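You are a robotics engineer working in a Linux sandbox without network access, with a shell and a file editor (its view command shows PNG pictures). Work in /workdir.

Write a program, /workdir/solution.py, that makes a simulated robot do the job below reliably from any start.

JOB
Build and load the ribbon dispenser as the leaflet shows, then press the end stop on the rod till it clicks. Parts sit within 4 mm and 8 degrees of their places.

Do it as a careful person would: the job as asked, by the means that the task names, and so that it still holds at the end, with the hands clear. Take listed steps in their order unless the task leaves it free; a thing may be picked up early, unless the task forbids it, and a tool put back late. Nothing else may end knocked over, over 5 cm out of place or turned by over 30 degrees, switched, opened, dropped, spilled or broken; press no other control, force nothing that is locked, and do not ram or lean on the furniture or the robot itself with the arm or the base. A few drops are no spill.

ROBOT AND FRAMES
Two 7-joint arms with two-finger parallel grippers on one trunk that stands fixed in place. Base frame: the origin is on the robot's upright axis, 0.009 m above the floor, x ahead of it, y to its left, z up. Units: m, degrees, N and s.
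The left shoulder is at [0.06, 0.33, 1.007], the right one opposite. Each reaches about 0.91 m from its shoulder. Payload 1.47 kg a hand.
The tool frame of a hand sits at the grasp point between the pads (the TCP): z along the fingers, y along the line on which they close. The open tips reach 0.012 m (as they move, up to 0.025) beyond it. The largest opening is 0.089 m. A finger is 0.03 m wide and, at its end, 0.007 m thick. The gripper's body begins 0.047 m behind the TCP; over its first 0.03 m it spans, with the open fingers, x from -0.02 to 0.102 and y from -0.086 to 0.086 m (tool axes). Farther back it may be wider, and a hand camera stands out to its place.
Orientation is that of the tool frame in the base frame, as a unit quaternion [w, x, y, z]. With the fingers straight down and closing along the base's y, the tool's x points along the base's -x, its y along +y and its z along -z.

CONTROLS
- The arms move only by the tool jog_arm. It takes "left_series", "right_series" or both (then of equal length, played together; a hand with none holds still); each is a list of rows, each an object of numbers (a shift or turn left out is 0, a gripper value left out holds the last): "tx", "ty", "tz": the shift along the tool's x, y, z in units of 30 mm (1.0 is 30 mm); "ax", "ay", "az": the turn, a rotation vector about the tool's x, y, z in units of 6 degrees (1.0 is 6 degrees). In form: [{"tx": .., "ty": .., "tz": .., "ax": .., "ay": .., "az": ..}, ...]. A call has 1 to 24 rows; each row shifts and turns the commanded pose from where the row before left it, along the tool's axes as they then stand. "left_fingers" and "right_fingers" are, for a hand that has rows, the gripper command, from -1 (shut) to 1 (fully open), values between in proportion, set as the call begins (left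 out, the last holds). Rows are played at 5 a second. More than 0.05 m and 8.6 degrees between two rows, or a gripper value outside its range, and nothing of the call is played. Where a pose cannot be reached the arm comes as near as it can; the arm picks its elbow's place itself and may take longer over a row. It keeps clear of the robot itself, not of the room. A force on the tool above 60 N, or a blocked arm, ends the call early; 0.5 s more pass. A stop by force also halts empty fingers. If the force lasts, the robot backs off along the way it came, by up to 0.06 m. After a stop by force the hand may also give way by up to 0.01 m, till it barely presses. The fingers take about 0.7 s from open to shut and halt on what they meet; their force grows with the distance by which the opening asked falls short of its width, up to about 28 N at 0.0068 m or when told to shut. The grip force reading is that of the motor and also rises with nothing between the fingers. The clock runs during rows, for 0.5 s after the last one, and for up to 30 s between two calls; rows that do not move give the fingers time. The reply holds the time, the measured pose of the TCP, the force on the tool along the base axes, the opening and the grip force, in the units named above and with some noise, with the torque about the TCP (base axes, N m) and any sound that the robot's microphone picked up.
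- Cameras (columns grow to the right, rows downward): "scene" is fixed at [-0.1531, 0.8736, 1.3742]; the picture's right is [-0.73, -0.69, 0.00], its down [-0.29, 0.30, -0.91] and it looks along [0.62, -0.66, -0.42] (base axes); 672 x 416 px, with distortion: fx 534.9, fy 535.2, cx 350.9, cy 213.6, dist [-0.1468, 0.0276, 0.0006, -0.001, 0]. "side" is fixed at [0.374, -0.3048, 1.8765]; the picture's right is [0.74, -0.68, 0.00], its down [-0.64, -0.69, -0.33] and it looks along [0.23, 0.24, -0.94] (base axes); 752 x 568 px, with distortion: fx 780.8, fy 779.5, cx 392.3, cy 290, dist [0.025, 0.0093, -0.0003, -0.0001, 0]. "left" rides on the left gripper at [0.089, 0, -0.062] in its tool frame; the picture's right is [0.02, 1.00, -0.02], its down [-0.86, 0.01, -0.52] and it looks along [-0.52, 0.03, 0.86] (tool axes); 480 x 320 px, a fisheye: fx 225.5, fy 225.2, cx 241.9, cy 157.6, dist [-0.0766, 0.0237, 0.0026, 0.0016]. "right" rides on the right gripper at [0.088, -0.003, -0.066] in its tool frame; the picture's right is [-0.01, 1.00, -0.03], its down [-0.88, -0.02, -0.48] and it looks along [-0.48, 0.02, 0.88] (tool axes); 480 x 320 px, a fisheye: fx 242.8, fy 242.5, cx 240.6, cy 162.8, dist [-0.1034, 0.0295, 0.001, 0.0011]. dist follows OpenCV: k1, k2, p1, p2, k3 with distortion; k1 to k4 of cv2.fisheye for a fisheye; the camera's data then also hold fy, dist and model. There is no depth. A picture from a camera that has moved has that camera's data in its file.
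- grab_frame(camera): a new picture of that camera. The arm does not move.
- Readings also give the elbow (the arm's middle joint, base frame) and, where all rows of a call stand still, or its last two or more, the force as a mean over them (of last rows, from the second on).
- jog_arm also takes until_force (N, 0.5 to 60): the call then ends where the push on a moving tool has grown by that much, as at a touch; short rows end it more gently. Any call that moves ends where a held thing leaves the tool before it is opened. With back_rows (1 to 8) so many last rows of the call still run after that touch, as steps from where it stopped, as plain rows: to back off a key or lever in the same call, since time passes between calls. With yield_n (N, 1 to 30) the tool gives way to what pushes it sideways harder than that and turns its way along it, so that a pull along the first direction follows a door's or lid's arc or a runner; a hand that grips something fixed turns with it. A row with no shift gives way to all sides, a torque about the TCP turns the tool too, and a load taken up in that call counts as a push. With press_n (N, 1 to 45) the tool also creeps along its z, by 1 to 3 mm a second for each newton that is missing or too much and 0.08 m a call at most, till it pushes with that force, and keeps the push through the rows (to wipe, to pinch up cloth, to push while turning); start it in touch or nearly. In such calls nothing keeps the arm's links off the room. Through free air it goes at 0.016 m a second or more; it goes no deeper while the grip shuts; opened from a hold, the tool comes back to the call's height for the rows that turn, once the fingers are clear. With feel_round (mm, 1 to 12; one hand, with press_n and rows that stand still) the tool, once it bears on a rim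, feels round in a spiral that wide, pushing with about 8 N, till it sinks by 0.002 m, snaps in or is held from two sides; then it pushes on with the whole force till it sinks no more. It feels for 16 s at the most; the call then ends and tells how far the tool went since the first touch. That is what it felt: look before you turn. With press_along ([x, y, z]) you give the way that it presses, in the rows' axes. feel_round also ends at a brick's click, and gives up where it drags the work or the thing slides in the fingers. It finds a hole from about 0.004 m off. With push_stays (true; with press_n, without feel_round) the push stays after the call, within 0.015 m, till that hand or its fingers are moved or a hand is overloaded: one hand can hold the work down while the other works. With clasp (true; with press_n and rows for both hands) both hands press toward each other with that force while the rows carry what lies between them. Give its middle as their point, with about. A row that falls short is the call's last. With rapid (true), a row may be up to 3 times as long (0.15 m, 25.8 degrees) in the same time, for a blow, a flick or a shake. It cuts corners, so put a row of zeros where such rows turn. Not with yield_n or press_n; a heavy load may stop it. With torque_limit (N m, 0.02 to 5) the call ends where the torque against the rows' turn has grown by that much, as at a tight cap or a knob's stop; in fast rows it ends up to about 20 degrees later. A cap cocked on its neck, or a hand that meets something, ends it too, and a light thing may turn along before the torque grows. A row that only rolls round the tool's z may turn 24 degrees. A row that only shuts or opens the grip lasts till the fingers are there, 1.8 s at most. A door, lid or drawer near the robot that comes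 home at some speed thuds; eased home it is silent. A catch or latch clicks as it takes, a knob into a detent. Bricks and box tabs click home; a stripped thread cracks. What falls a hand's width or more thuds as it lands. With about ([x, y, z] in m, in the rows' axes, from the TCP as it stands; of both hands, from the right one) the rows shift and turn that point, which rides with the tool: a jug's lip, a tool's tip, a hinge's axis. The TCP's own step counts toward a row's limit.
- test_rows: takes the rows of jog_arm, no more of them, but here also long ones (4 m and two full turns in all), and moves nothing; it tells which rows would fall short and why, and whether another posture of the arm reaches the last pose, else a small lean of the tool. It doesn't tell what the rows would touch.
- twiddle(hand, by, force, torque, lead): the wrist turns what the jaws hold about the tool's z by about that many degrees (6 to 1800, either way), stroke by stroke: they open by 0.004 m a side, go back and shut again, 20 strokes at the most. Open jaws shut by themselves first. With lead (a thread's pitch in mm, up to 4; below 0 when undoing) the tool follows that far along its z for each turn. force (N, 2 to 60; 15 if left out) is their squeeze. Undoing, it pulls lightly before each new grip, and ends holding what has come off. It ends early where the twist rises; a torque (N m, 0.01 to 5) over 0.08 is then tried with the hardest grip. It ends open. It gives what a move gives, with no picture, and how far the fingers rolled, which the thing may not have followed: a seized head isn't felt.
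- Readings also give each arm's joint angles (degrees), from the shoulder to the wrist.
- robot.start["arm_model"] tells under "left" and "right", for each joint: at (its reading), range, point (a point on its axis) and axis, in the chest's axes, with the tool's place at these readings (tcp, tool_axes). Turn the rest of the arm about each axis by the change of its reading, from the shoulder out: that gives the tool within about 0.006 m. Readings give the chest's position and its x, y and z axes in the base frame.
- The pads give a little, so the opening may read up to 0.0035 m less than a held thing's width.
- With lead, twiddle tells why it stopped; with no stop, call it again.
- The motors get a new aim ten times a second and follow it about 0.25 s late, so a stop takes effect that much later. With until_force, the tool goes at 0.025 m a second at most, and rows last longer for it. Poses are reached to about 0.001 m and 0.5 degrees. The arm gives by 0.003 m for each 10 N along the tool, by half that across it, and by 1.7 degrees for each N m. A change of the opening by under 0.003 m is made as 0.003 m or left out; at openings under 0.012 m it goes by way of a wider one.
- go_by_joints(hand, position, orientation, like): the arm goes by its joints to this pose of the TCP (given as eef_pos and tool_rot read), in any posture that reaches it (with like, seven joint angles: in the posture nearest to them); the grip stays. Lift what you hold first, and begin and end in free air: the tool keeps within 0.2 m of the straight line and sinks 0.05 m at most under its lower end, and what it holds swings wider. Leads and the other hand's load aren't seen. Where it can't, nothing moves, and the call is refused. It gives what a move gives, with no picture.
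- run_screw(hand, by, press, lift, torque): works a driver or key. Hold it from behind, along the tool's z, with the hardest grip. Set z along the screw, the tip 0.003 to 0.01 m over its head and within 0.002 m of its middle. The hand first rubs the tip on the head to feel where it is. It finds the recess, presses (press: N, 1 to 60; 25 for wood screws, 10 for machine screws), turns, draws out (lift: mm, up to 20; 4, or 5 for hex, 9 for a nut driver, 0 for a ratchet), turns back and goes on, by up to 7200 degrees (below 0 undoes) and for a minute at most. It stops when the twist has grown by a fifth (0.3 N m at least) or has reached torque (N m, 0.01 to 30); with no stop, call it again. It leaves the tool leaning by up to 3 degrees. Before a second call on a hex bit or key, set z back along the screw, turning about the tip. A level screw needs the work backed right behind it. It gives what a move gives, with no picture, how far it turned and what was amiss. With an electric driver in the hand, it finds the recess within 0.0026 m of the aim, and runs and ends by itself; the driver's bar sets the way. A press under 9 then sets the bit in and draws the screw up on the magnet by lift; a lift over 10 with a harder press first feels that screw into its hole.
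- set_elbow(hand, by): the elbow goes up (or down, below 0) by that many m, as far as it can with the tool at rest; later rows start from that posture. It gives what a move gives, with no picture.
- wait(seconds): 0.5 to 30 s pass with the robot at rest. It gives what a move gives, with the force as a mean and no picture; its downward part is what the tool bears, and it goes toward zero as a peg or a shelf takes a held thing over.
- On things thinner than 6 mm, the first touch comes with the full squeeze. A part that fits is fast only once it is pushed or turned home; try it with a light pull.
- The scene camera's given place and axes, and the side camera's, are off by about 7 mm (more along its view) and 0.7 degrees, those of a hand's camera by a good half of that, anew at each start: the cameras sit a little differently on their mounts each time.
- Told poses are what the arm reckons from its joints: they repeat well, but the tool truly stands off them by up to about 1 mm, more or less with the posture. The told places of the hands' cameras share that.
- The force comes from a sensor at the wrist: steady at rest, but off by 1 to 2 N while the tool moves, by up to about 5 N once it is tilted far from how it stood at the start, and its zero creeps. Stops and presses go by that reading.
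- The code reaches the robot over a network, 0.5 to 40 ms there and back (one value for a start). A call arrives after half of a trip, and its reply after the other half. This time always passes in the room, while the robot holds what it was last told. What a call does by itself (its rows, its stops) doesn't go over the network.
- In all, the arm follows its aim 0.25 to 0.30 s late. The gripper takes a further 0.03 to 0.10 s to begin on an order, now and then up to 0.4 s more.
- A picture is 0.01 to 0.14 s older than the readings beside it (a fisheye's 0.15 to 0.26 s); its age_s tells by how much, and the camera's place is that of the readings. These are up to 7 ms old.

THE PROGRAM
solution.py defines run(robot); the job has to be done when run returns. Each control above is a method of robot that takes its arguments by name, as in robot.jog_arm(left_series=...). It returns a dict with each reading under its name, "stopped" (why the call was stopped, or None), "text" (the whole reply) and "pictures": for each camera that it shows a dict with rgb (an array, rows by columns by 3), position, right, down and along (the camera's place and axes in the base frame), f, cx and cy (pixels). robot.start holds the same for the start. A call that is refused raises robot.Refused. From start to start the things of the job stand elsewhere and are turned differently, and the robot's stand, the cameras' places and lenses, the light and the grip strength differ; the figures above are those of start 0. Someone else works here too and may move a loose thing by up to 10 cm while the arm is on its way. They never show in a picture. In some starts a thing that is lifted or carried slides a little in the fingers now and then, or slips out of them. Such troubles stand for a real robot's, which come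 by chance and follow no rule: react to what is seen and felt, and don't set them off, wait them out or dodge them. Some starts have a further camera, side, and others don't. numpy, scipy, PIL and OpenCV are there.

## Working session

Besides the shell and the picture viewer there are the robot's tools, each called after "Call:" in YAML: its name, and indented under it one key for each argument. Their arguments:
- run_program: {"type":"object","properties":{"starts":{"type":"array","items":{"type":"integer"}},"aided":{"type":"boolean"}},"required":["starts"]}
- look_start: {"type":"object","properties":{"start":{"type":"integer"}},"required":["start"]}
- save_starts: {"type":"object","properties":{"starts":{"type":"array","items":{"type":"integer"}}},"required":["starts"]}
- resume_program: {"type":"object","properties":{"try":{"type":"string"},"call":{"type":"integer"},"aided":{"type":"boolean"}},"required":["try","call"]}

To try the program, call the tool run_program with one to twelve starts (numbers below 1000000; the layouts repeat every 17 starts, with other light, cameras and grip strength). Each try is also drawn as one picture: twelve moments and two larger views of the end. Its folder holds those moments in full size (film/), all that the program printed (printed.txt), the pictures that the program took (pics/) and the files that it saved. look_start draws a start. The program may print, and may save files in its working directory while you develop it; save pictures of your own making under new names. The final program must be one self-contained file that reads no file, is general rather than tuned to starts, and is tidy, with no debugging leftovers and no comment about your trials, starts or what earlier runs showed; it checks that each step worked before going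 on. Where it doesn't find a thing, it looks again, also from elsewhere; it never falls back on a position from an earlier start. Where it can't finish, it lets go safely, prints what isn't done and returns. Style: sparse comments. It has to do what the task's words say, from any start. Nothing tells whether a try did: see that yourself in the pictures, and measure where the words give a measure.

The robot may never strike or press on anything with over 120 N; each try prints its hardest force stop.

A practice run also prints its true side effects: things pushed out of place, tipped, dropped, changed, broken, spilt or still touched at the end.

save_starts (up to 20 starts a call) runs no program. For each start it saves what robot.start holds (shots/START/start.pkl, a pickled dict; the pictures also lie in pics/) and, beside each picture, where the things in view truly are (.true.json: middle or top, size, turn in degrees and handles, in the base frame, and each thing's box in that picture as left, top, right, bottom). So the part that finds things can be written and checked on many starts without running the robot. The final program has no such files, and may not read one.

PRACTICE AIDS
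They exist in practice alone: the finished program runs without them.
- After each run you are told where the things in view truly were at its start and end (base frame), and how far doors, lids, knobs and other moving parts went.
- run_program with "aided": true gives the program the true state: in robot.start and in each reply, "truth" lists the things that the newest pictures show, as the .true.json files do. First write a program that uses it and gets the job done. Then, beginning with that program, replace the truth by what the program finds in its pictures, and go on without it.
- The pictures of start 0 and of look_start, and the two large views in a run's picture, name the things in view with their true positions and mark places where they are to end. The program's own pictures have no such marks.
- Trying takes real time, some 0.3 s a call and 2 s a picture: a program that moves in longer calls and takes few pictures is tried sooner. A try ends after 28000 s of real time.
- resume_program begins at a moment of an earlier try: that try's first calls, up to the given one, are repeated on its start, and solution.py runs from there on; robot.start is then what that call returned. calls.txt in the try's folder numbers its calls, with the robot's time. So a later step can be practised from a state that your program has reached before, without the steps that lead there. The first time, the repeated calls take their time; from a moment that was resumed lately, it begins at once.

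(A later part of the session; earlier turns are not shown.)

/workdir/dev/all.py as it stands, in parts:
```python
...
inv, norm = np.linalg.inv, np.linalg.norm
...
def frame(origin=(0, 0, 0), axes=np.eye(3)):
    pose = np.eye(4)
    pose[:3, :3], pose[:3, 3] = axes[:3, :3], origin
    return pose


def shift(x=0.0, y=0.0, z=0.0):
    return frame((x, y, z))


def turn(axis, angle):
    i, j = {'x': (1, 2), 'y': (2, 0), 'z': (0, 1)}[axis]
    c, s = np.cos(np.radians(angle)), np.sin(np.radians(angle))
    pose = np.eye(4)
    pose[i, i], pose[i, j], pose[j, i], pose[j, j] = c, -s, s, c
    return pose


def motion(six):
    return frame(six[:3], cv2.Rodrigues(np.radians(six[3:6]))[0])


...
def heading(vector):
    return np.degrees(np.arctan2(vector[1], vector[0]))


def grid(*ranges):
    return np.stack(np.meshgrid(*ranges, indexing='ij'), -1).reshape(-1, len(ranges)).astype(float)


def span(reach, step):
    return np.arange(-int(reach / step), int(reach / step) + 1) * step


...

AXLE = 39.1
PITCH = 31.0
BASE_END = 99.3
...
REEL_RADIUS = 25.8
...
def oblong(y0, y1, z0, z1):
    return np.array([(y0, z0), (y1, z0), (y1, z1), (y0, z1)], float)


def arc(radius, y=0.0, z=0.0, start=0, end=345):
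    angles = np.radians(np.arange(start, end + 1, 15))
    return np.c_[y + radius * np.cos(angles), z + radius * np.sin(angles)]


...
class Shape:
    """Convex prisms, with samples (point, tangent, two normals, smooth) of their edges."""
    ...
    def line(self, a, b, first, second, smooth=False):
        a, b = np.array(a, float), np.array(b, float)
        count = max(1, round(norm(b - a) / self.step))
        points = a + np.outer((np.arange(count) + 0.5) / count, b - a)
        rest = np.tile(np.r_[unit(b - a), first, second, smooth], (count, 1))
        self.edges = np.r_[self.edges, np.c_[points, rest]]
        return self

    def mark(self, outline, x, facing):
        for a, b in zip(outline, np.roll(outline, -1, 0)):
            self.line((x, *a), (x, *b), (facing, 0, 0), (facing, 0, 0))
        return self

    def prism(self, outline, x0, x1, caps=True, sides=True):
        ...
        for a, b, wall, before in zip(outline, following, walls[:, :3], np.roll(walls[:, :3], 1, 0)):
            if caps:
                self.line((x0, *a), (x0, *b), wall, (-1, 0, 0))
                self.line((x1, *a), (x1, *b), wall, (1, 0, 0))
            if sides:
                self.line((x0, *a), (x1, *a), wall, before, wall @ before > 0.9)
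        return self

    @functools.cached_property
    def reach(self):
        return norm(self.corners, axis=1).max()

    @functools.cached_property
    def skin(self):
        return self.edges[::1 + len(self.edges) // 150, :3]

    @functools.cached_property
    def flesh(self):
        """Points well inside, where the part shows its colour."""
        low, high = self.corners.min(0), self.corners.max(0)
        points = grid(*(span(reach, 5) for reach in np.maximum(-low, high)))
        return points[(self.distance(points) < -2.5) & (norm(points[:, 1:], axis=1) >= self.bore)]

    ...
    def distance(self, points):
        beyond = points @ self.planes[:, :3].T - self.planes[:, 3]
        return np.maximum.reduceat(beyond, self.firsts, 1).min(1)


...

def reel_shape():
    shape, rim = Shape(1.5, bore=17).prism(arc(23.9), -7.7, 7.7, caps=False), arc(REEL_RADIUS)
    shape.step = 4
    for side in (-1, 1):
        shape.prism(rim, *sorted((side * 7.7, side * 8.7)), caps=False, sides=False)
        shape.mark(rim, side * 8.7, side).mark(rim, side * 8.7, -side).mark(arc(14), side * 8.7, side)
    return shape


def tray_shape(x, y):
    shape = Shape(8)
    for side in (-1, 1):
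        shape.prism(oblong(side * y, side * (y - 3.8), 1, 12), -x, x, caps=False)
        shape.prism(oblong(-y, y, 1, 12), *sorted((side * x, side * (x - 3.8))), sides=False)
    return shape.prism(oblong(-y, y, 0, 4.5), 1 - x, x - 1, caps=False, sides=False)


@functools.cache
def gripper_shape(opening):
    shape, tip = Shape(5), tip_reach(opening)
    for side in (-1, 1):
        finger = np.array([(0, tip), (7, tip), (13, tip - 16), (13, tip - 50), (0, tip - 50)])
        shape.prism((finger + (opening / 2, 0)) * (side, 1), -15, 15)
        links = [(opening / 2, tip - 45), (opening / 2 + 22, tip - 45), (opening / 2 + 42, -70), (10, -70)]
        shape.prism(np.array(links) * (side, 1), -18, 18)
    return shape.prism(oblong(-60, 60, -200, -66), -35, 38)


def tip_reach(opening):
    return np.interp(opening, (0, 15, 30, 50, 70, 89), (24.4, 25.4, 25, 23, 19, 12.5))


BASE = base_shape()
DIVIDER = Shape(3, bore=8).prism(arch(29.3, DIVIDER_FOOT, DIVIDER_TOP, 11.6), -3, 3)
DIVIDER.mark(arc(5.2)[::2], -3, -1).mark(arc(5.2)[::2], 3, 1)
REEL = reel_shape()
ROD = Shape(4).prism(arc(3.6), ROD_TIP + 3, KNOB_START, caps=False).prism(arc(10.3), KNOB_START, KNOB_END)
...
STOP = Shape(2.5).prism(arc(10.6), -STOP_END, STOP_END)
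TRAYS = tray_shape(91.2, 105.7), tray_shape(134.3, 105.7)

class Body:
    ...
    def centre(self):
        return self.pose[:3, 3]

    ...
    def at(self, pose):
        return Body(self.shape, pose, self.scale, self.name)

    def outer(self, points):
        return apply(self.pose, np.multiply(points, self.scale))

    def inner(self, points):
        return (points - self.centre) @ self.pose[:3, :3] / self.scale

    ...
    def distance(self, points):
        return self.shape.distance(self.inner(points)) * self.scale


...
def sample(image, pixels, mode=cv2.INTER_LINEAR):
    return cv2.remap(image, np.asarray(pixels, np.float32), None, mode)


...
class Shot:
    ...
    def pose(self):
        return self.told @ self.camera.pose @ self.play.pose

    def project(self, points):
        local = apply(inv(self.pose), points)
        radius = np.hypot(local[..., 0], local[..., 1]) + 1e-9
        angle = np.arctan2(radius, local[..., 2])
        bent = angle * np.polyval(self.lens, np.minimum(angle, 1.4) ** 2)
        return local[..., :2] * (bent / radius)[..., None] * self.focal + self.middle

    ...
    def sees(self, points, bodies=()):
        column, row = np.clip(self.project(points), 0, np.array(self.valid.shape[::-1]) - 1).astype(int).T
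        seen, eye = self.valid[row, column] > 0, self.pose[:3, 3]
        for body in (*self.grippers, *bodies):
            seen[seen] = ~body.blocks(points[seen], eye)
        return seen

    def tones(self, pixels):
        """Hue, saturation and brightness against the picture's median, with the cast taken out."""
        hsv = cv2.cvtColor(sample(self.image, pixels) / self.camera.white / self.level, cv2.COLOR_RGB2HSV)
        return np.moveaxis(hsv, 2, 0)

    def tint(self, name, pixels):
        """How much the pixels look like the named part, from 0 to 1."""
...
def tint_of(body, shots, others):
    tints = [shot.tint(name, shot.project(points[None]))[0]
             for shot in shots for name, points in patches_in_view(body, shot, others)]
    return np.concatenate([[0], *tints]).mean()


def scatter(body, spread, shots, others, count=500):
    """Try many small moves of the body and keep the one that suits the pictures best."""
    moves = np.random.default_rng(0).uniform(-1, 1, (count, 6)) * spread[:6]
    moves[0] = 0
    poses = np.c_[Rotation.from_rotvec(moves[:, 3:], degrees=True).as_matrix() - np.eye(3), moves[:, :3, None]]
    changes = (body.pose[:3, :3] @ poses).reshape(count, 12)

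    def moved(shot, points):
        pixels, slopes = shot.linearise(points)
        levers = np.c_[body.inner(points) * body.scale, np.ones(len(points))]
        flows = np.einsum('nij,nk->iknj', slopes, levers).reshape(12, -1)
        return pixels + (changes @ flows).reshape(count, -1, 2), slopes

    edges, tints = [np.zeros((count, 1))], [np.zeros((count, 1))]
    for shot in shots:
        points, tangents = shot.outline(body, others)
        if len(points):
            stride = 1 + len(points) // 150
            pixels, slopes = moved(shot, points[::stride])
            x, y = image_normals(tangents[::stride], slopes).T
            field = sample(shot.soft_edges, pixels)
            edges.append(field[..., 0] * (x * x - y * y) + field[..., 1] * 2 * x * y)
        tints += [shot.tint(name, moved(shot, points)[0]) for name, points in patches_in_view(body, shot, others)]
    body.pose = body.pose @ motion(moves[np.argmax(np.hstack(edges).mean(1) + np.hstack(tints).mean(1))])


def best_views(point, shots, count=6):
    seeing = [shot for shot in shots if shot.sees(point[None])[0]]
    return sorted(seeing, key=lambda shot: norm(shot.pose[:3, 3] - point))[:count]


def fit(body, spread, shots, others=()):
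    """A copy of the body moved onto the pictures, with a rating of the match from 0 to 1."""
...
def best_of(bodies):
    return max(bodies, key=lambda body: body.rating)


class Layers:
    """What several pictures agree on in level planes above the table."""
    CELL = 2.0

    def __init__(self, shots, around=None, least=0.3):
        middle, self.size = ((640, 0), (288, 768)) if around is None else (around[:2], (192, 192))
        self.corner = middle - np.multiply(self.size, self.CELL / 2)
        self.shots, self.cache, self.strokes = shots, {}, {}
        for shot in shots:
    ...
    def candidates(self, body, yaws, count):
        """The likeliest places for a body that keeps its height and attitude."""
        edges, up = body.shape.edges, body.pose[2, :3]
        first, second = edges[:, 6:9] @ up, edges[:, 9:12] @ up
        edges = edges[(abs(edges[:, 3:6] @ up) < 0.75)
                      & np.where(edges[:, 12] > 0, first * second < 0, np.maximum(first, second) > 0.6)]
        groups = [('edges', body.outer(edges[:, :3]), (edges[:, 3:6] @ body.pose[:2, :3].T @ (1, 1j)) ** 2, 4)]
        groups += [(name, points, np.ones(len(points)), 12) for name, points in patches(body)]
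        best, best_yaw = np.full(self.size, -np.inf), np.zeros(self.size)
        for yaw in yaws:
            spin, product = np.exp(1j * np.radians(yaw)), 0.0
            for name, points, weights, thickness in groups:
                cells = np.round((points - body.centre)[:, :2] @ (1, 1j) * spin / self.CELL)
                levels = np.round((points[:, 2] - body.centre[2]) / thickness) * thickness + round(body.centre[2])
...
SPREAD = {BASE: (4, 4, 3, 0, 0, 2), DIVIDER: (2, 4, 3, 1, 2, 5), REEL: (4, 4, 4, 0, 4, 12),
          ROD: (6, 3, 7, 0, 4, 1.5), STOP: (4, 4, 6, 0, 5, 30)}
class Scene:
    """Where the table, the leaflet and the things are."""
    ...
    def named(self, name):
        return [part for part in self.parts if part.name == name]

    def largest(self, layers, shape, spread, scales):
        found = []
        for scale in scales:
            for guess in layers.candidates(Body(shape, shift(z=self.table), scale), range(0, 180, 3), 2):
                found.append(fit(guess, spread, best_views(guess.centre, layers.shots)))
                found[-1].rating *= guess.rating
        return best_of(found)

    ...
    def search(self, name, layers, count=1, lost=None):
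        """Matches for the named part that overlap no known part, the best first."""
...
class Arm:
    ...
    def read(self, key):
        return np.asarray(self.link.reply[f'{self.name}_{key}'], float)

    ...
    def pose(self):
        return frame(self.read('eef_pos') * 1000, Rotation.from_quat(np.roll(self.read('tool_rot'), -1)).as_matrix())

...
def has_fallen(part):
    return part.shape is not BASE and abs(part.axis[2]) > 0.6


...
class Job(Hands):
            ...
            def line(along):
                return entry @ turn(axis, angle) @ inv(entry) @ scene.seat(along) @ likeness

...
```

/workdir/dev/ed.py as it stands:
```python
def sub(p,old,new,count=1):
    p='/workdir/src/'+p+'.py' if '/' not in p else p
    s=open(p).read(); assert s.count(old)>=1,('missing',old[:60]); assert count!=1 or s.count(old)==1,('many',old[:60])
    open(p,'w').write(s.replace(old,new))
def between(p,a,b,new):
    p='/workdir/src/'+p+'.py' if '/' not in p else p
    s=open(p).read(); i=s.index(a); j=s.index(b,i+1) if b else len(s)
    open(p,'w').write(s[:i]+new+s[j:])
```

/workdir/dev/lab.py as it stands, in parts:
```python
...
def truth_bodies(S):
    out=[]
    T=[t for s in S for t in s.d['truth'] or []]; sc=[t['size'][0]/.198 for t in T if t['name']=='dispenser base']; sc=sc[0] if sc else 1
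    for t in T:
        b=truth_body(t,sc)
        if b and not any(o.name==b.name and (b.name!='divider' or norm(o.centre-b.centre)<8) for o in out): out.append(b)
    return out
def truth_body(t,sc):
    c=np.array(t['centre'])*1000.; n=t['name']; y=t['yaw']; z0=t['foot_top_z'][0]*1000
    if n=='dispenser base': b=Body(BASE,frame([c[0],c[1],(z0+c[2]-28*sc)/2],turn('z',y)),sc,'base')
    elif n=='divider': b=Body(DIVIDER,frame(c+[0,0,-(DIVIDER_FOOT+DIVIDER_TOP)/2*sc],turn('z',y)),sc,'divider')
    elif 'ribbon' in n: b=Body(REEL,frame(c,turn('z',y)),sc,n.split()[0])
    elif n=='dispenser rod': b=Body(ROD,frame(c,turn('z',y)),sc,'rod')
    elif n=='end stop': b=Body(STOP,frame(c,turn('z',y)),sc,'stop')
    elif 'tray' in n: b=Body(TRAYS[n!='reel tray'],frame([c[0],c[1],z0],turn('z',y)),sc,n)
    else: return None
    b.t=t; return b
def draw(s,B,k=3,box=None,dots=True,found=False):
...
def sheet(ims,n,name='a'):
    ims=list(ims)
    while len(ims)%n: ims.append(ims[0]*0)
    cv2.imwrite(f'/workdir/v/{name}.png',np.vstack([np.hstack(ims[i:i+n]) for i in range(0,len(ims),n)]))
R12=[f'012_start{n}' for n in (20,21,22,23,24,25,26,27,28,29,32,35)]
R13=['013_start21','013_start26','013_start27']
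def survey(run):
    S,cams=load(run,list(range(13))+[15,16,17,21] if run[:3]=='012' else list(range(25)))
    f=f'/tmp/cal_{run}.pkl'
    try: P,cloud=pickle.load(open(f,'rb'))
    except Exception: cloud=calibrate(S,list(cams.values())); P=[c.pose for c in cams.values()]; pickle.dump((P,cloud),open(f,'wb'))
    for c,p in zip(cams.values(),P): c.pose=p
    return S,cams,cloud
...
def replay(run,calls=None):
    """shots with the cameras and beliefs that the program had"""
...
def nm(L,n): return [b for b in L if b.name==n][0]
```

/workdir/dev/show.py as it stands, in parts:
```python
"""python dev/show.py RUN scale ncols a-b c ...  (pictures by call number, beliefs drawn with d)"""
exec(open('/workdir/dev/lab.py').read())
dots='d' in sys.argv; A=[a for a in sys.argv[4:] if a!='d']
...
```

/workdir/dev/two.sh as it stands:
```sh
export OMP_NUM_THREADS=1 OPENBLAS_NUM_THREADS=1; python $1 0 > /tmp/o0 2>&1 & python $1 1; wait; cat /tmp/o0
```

```bash
cd /workdir && cat > /tmp/a.py <<'E'
exec(open('/workdir/dev/lab.py').read())
S=replay('016_start13',[(700,1409)])
B=S[0].B
ims=[]
for k in (1,2):
    t=B[k]; print(t.centre,heading(t.axis),t.scale)
    V=[s for s in S if s.sees(t.outer(t.shape.corners)).mean()>.9]
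    V=sorted(V,key=lambda s:norm(s.pose[:3,3]-t.centre))
    U=[]
    for s in V:
        if all(norm(s.pose[:3,3]-u.pose[:3,3])>80 for u in U): U.append(s)
    for s in U[:2]:
        P=grid(-span(115,.4),span(145,.4),[18])[:,(1,0,2)]
        im=sample(s.rgb,s.project(t.outer(P)).reshape(575,-1,2),cv2.INTER_CUBIC)[:,:,::-1].copy()
        for x in span(140,20):
            for y in span(100,20): cv2.circle(im,(int(362+x/.4),int(287-y/.4)),2 if x==0 or y==0 else 1,(255,0,0),-1)
        print(s.i,t.inner(s.pose[:3,3])); ims.append(im)
sheet(ims,2)
E
python /tmp/a.py
```

```text
[714.57 159.5  720.2 ] 89.45321955386073 1.0047319045289032
765 [-11.05 -28.58 215.51]
774 [-100.09  125.91  267.98]
[ 619.73 -363.41  720.23] 78.53306789349344 1.0042368881873978
1190 [102.91 -76.46 219.85]
1405 [-43.21  -4.43 338.23]
```

View /workdir/v/a.png

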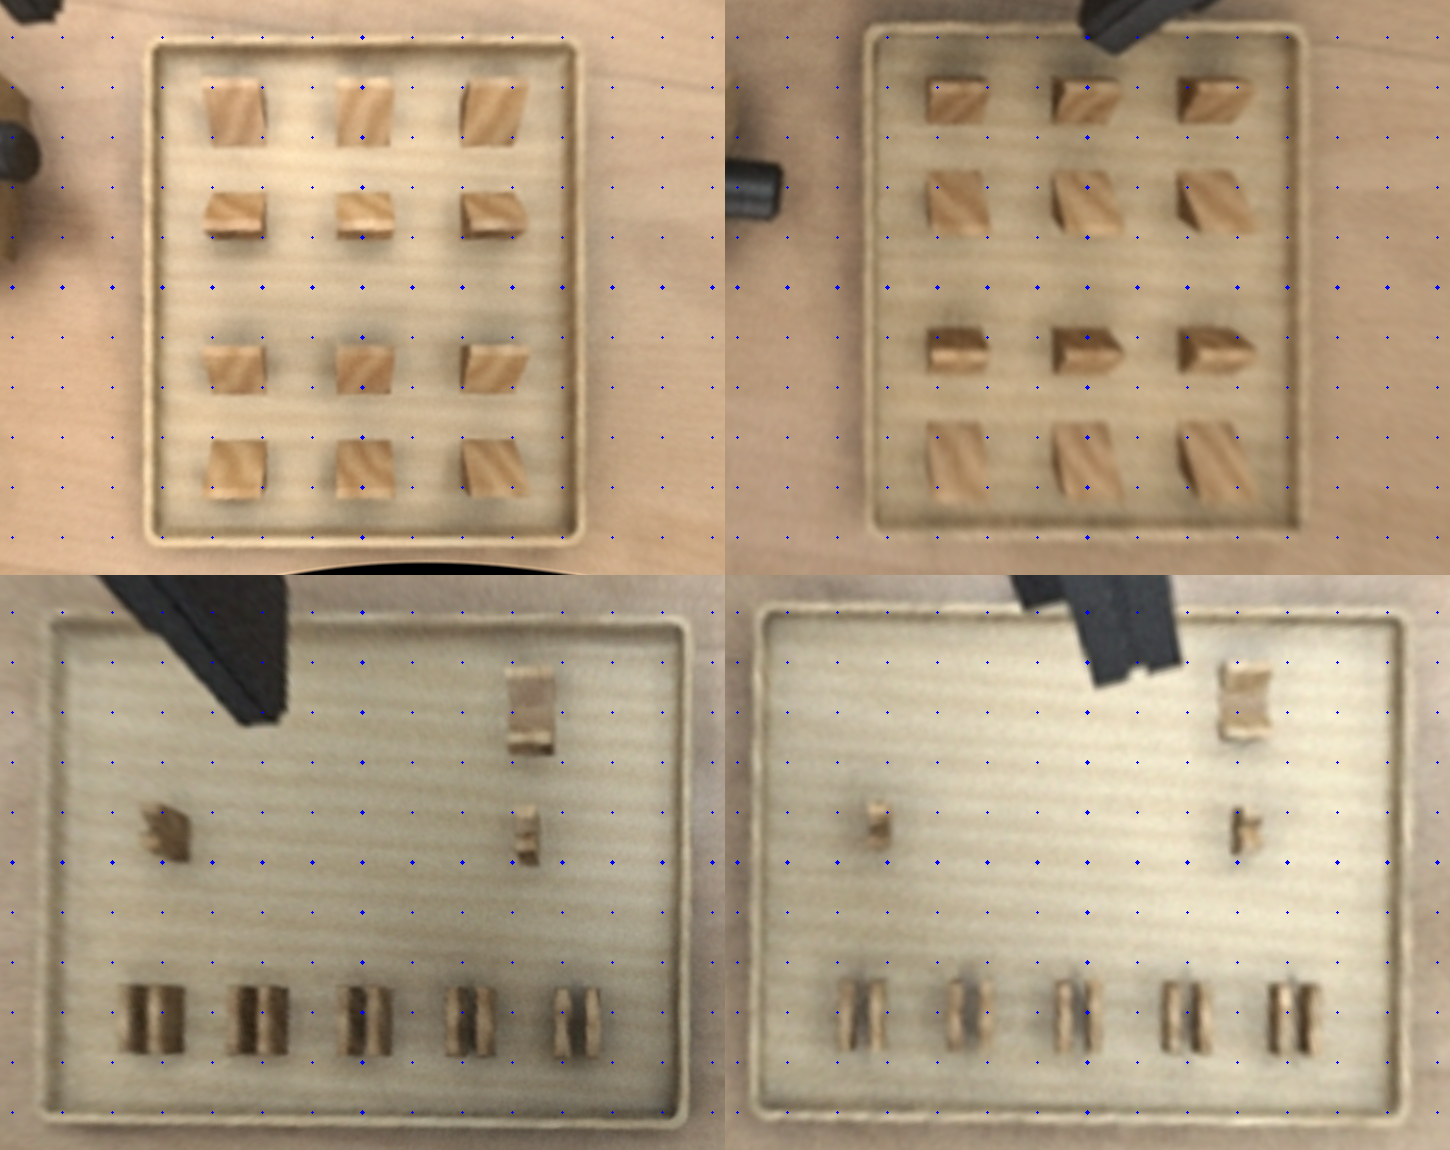

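```bash
cd /workdir && cat > /tmp/a.py <<'E'
exec(open('/workdir/dev/lab.py').read())
ims=[]
for run,calls,n in (('016_start14',[(36,52)],'orange'),('016_start8',[(374,388),(402,415)],'yellow')):
    S=replay(run,calls)
    for s in S:
        t=nm(s.T,n); t.scale=1
        p=t.outer(REEL.flesh); h,sa,v=s.tones(s.project(p[None]))
        print(s.i,np.percentile(h,(20,50,80)),np.percentile(sa,(20,50,80)),np.percentile(v,(20,50,80)),round(s.camera.wood,2),s.camera.white,s.tint(n,s.project(p[None])).mean().round(2))
        ims.append(draw(s,[t],2,(400,300),dots=False))
sheet(ims,3)
E
python /tmp/a.py
```

```text
40 [22.35 24.04 26.67] [0.44 0.69 0.72] [0.75 1.13 1.88] 0.29 [1.09 1.04 0.87] 0.82
44 [24.56 26.28 31.71] [0.48 0.61 0.68] [0.41 1.23 2.02] 0.29 [1.09 1.04 0.87] 0.81
49 [24.71 25.72 28.82] [0.4  0.55 0.69] [0.61 1.27 2.14] 0.29 [1.09 1.04 0.87] 0.73
379 [33.72 38.39 44.36] [0.38 0.53 0.66] [0.59 1.15 1.63] 0.29 [1.07 1.   0.93] 0.58
384 [33.08 39.29 44.7 ] [0.35 0.54 0.65] [0.59 1.13 1.77] 0.29 [1.07 1.   0.93] 0.55
388 [30.68 36.28 43.74] [0.29 0.51 0.67] [0.76 1.27 1.59] 0.29 [1.07 1.   0.93] 0.46
405 [33.16 37.49 44.25] [0.34 0.53 0.66] [0.54 1.1  1.58] 0.29 [1.07 1.   0.93] 0.54
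409 [33.33 40.42 45.04] [0.3  0.53 0.65] [0.55 1.16 1.7 ] 0.29 [1.07 1.   0.93] 0.54
414 [30.66 35.7  43.6 ] [0.31 0.51 0.68] [0.73 1.2  1.55] 0.29 [1.07 1.   0.93] 0.47
```

View /workdir/v/a.png

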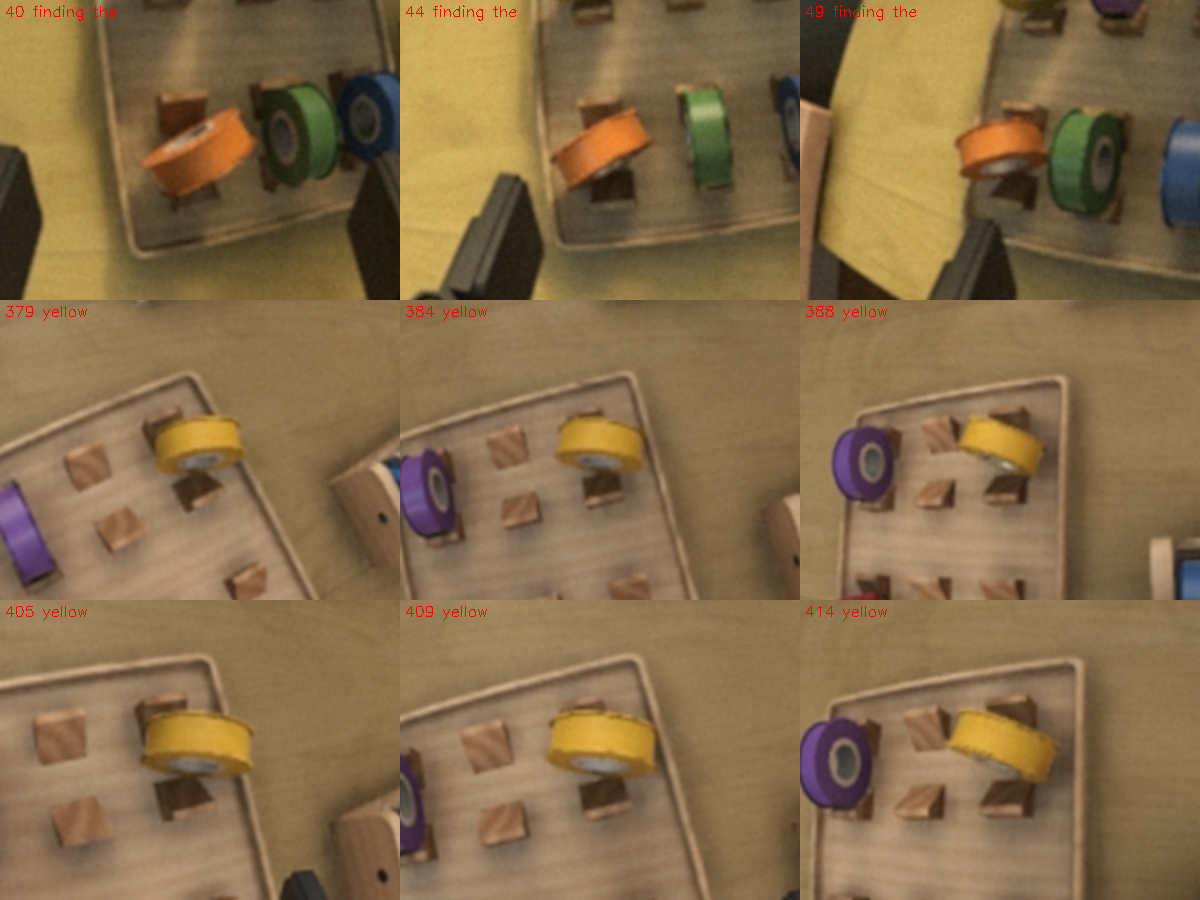

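```bash
cd /workdir && cat >> dev/lab.py <<'E'
def scene_from(B):
    sc=Scene.__new__(Scene); sc.base,sc.trays,sc.parts,sc.fitted=B[0],B[1:3],B[3:],[]; sc.table=B[0].centre[2]; sc.scale=B[0].scale; sc.room=lambda p:np.full(len(p),60.); return sc
E
cat > /tmp/a.py <<'E'
exec(open('/workdir/dev/lab.py').read())
ims=[]
for run,calls,n in (('016_start14',[(36,52)],'orange'),('016_start8',[(402,415)],'yellow')):
    S=replay(run,calls); sc=scene_from(S[0].B); t=nm(S[0].T,n); L=Layers(S,t.centre); print(t.centre,sc.table)
    for g in L.candidates(Body(REEL,shift(z=sc.table+30),sc.scale,n),range(0,180,12),3):
        m=fit(g,SPREAD[REEL],S,[]); print(g.centre,heading(g.axis),g.rating,'->',m.centre,heading(m.axis),m.rating,tint_of(m,S,[]))
        if len(ims)%3==0 and norm(m.centre-t.centre)<20 and len(ims)<(3 if n=='orange' else 6): ims+=[draw(s,[m],4,(400,300)) for s in S]
    print([(round(m.rating,2),m.centre,has_fallen(m)) for m in sc.search(n,L,lost=(sc.named(n)+[None])[0])])
sheet(ims,3)
E
python /tmp/a.py
```

```text
[682. 224. 753.] 723.4371611628999
[680.   218.   753.44] 84.0 0.9965174198150635 -> [680.57 217.48 751.52] 80.68332470377989 0.36557421455463074 0.8424346933927421
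[664.   238.   753.44] 96.00000000000001 0.7374998927116394 -> [669.55 234.52 749.47] 102.28171169724412 0.32974221639678863 0.6171211011712054
[656.   204.   753.44] 96.00000000000001 0.7148321866989136 -> [660.53 203.43 751.57] 104.7673475087633 0.2456529613788132 0.4091879808805336
[(np.float64(0.39), array([680.94, 226.27, 743.45]), np.True_), (np.float64(0.3), array([658.85, 238.82, 732.19]), np.True_), (np.float64(0.0), array([542.  , 236.  , 753.38]), np.False_)]
[733. 164. 744.] 717.4336208658638
[753.   166.   747.43] 84.0 1.1114075183868408 -> [750.53 165.39 742.53] 86.19848638603017 0.26164659301339827 0.3998196507214543
[751.   180.   747.43] 84.0 0.8185092806816101 -> [752.29 175.89 742.46] 92.2154081897684 0.2359267417093234 0.3964637548731076
[723.   160.   747.43] 59.99999999999999 0.8143694400787354 -> [725.44 161.65 742.78] 56.066927133546606 0.3233146578074142 0.6358073213727261
[(np.float64(0.32), array([725.57, 161.81, 742.76]), np.False_), (np.float64(0.26), array([750.48, 165.75, 742.5 ]), np.False_), (np.float64(0.2), array([752.78, 184.13, 720.57]), np.True_)]
```

View /workdir/v/a.png

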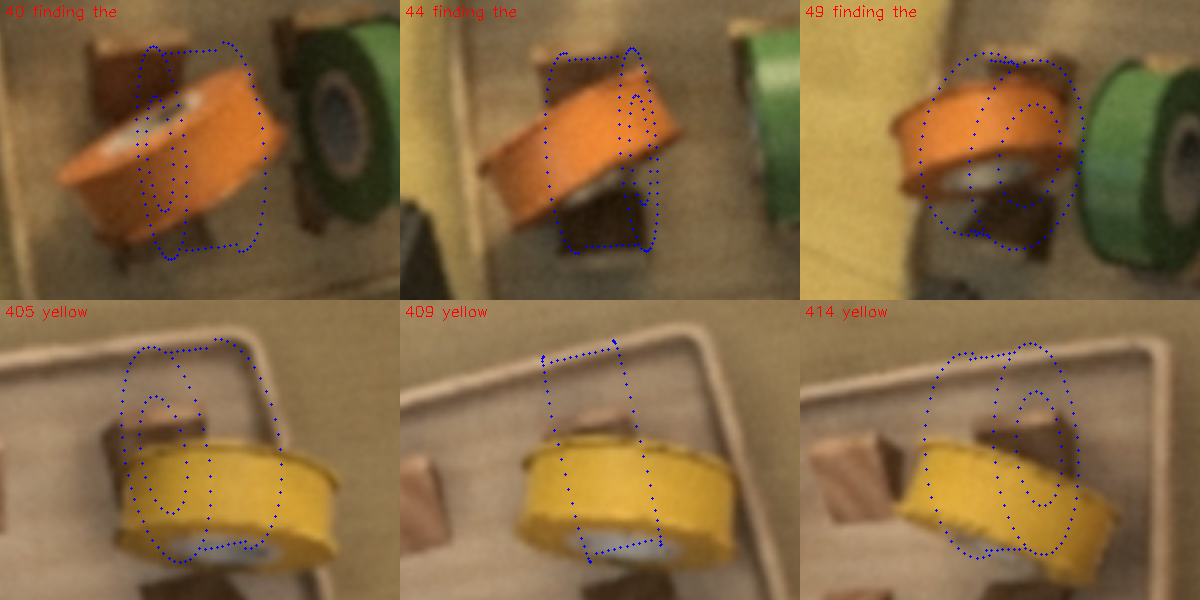

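```bash
cd /workdir && cat > /tmp/a.py <<'E'
exec(open('/workdir/dev/lab.py').read())
S=replay('016_start13',[553,(565,577),593,(689,697),712])
ims=[]
for s in S:
    ims.append(draw(s,[s.B[0]],2.5,(720,400),dots=False))
for t in S[0].d['truth']:
    if 'reel' in t['name'] or 'base' in t['name']: print(t['name'],t['centre'],t['size'],t['yaw'],t['foot_top_z'])
sheet(ims[:3]+ims[4:6]+ims[7:],2)
E
python /tmp/a.py
```

```text
dispenser base [0.64, -0.089, 0.747] [0.199, 0.071, 0.056] -91.0 [0.719, 0.776]
green ribbon reel [0.642, -0.011, 0.757] [0.052, 0.052, 0.017] -1.0 [0.727, 0.788]
orange ribbon reel [0.642, -0.041, 0.757] [0.052, 0.052, 0.017] -1.0 [0.721, 0.794]
purple ribbon reel [0.641, -0.074, 0.758] [0.052, 0.052, 0.017] -1.0 [0.724, 0.792]
yellow ribbon reel [0.64, -0.104, 0.757] [0.052, 0.052, 0.017] -1.0 [0.721, 0.794]
red ribbon reel [0.639, -0.136, 0.758] [0.052, 0.052, 0.017] -1.0 [0.726, 0.79]
blue ribbon reel [0.638, -0.167, 0.758] [0.052, 0.052, 0.017] -1.0 [0.721, 0.795]
```

View /workdir/v/a.png

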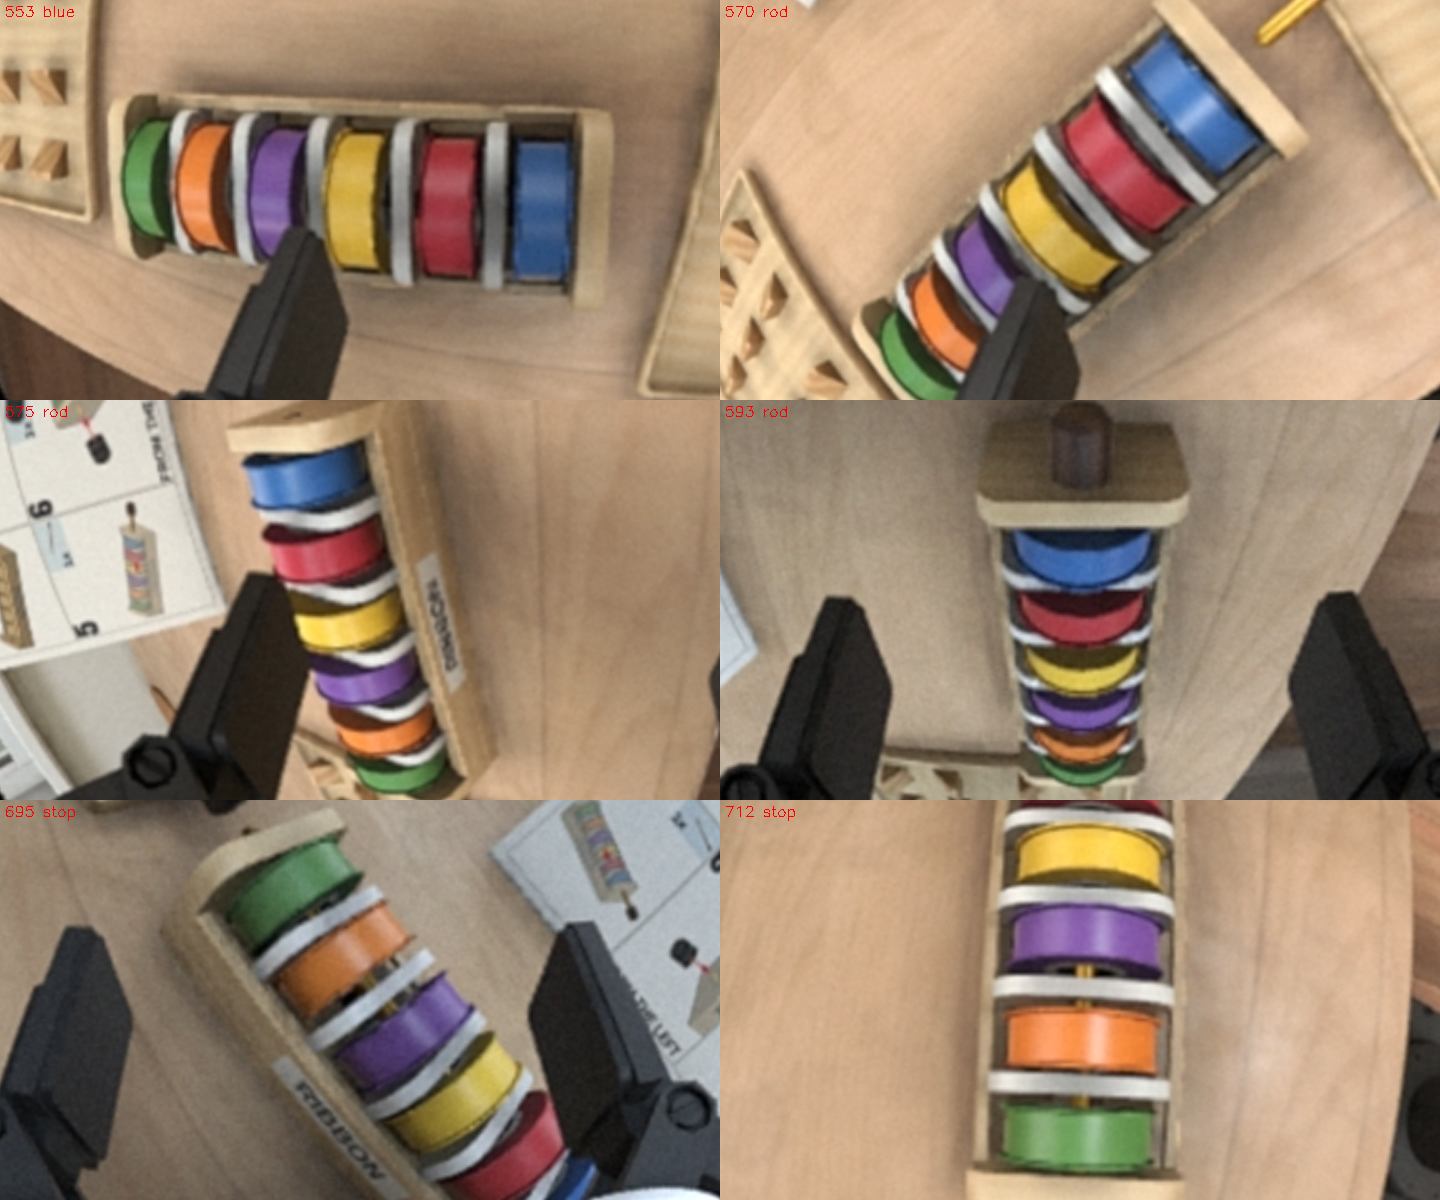

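```bash
cd /workdir && python - <<'E'
exec(open('/workdir/dev/ed.py').read())
between('20_shapes','def reel_shape','@functools.cache\ndef gripper_shape','''def reel_shape():
    shape, rim = Shape(1.5, bore=17).prism(arc(23.9), -7.7, 7.7, caps=False), arc(REEL_RADIUS)
    shape.step = 4
    for side in (-1, 1):
        shape.prism(rim, *sorted((side * 7.7, side * 8.7)), caps=False, sides=False).mark(arc(14), side * 8.7, side)
        for a, b in zip(rim, np.roll(rim, -1, 0)):
            shape.line((side * 8.7, *a), (side * 8.7, *b), (1, 0, 0), (-1, 0, 0))
    return shape


def tray_shape(x, y):
    shape = Shape(8)
    for side in (-1, 1):
        shape.prism(oblong(side * y, side * (y - 3.8), 1, 12), -x, x, caps=False)
        shape.prism(oblong(-y, y, 1, 12), *sorted((side * x, side * (x - 3.8))), sides=False)
    return shape.prism(oblong(-y, y, 0, FLOOR), 1 - x, x - 1, caps=False, sides=False)


def reel_tray_shape():
    shape, chock = tray_shape(91.2, 105.7), np.array([(9.5, FLOOR), (25.5, 20), (29, 20), (29, FLOOR)])
    for x, y, side in grid((-52.5, 0, 52.5), (-53, 53), (-1, 1)):
        shape.prism(chock * (side, 1) + (y, 0), x - 11.5, x + 11.5)
    return shape


def parts_tray_shape():
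    shape = tray_shape(134.3, 105.7)
    for x, side in grid(span(86, 43), (-1, 1)):
        shape.prism(oblong(-76, -48, FLOOR, 18), *sorted((x + side * 3.5, x + side * 8.5)))
    for x, y, half, inner, outer, top in ((-84, 13, 4, 4, 11, 22), (64, 13, 4, 4, 11, 22), (64, 64, 9.5, 10, 14.5, 14)):
        for side in (-1, 1):
            shape.prism(oblong(y + side * inner, y + side * outer, FLOOR, top), x - half, x + half)
    return shape


''')
sub('20_shapes',"TRAYS = tray_shape(91.2, 105.7), tray_shape(134.3, 105.7)","TRAYS = reel_tray_shape(), parts_tray_shape()\nLOAD = Shape(50).prism(oblong(-28, 28, 12, 52), -89, 89)")
sub('20_shapes',"AXLE = 39.1\n","FLOOR = 4.2\nAXLE = 39.1\n")
sub('45_find',"np.maximum(first, second) > 0.6)]","(np.maximum(first, second) > 0.6) | (edges[:, 6] * edges[:, 9] < 0))]")
sub('45_find','''    body.pose = body.pose @ motion(moves[np.argmax(np.hstack(edges).mean(1) + np.hstack(tints).mean(1))])
''','''    scores = np.hstack(edges).mean(1) + np.hstack(tints).mean(1)
    body.pose, body.rating = body.pose @ motion(moves[np.argmax(scores)]), scores.max()
    return body
''')
sub('45_find','''class Layers:''','''def tumble(body, shots, others):
    """The best match near the body's place, in any attitude."""
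    others = [other for other in others if other.distance(body.centre[None])[0] < 50]
    spins = range(0, 360, 30) if body.shape is DIVIDER else [0]
    tries = [body.at(frame(body.centre) @ turn('z', yaw) @ turn('y', lean) @ turn('x', spin) @ frame(-body.shape.flesh.mean(0)))
             for lean, last, step in ((0, 180, 30), (25, 360, 30), (50, 360, 45), (75, 360, 120))
             for yaw in range(0, last, step) for spin in spins]
    for reach, keep in ((12, 24), (8, 6)):
        tries = [scatter(guess, np.repeat((reach, 15), 3), shots, others) for guess in tries]
        tries = sorted(tries, key=lambda guess: -guess.rating)[:keep]
    loose = 5, 5, 5, 10, 10, 10
    return best_of([fit(fit(guess, loose, shots, others), loose, shots, others) for guess in tries])


class Layers:''')
sub('50_scene',"range(0, 180, 3), 2):\n                found.append(fit(guess, spread, best_views(guess.centre, layers.shots)))\n",
"range(0, 180, 3), 2):\n                shots = best_views(guess.centre, layers.shots)\n                found.append(best_of([fit(guess.at(guess.pose @ turn('z', flip)), spread, shots) for flip in (0, 180)]))\n")
E
cat > /tmp/a.py <<'E'
exec(open('/workdir/dev/lab.py').read())
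ims=[]
for run in (R12+R13)[int(sys.argv[1])::2]:
    S,cams,cloud=survey(run); t=time.time()
    sc=Scene(cloud,[s for s in S if s.tag=='survey']); pickle.dump([(b.pose,b.scale) for b in sc.bodies],open(f'/tmp/sc_{run}.pkl','wb'))
    T=truth_bodies(S)
    print(run,round(time.time()-t),[(b.centre-nm(T,n).centre)[:2].round() for b,n in zip(sc.bodies,('base','reel tray','divider tray'))],round(heading(sc.trays[1].axis)),sc.trays[1].inner(nm(T,'stop').centre).round(),sc.trays[1].inner(nm(T,'rod').centre).round())
    if len(ims)<4: ims+=[draw(best_views(b.centre,S)[0],[b],2.5,(720,500)) for b in sc.trays]
if sys.argv[1]=='0': sheet(ims,2)
E
bash dev/two.sh /tmp/a.py | sed 's/array//g'
```

```text
012_start21 7 [([ 0., -1.]), ([-0., -2.]), ([0., 0.])] 87 [67. 68. 16.] [-1. 15. 19.]
012_start23 7 [([-1., -1.]), ([-1., -1.]), ([-0.,  0.])] 97 [68. 67. 13.] [-3. 22. 12.]
012_start25 7 [([-0.,  0.]), ([-0.,  1.]), ([-1.,  1.])] 85 [66. 67. 14.] [-1. 14. 17.]
012_start27 7 [([-0., -1.]), ([ 0., -1.]), ([-2., -1.])] 91 [67. 65. 14.] [ 0. 12. 17.]
012_start29 7 [([0., 0.]), ([-0., -0.]), ([0., 0.])] 107 [66. 69. 13.] [-1. 16. 16.]
012_start35 7 [([ 4., -0.]), ([2., 3.]), ([0., 1.])] 98 [66. 67. 19.] [-0. 15. 22.]
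013_start26 7 [([ 0., -0.]), ([-0., -0.]), ([ 0., -0.])] 57 [66. 67. 17.] [-1. 15. 21.]
012_start20 7 [([ 1., -0.]), ([3., 0.]), ([1., 1.])] 86 [66. 69. 15.] [-1. 15. 18.]
012_start22 7 [([1., 1.]), ([ 1., -0.]), ([-1.,  1.])] 67 [67. 66. 14.] [-0. 13. 17.]
012_start24 7 [([1., 0.]), ([0., 0.]), ([2., 1.])] 116 [68. 70. 17.] [ 0. 16. 20.]
012_start26 7 [([-0., -1.]), ([-0., -0.]), ([-0.,  0.])] 56 [66. 67. 19.] [-1. 14. 22.]
012_start28 7 [([-1.,  2.]), ([-1.,  0.]), ([-1., -1.])] 64 [68. 68. 20.] [ 1. 15. 23.]
012_start32 7 [([-1.,  1.]), ([-2., -1.]), ([-0.,  3.])] 71 [66. 67. 13.] [-2. 13. 16.]
013_start21 7 [([ 1., -0.]), ([-0., -0.]), ([1., 0.])] 88 [67. 68. 18.] [-1. 16. 21.]
013_start27 7 [([0., 0.]), ([-1.,  0.]), ([1., 0.])] 91 [66. 67. 17.] [-1. 15. 20.]
```

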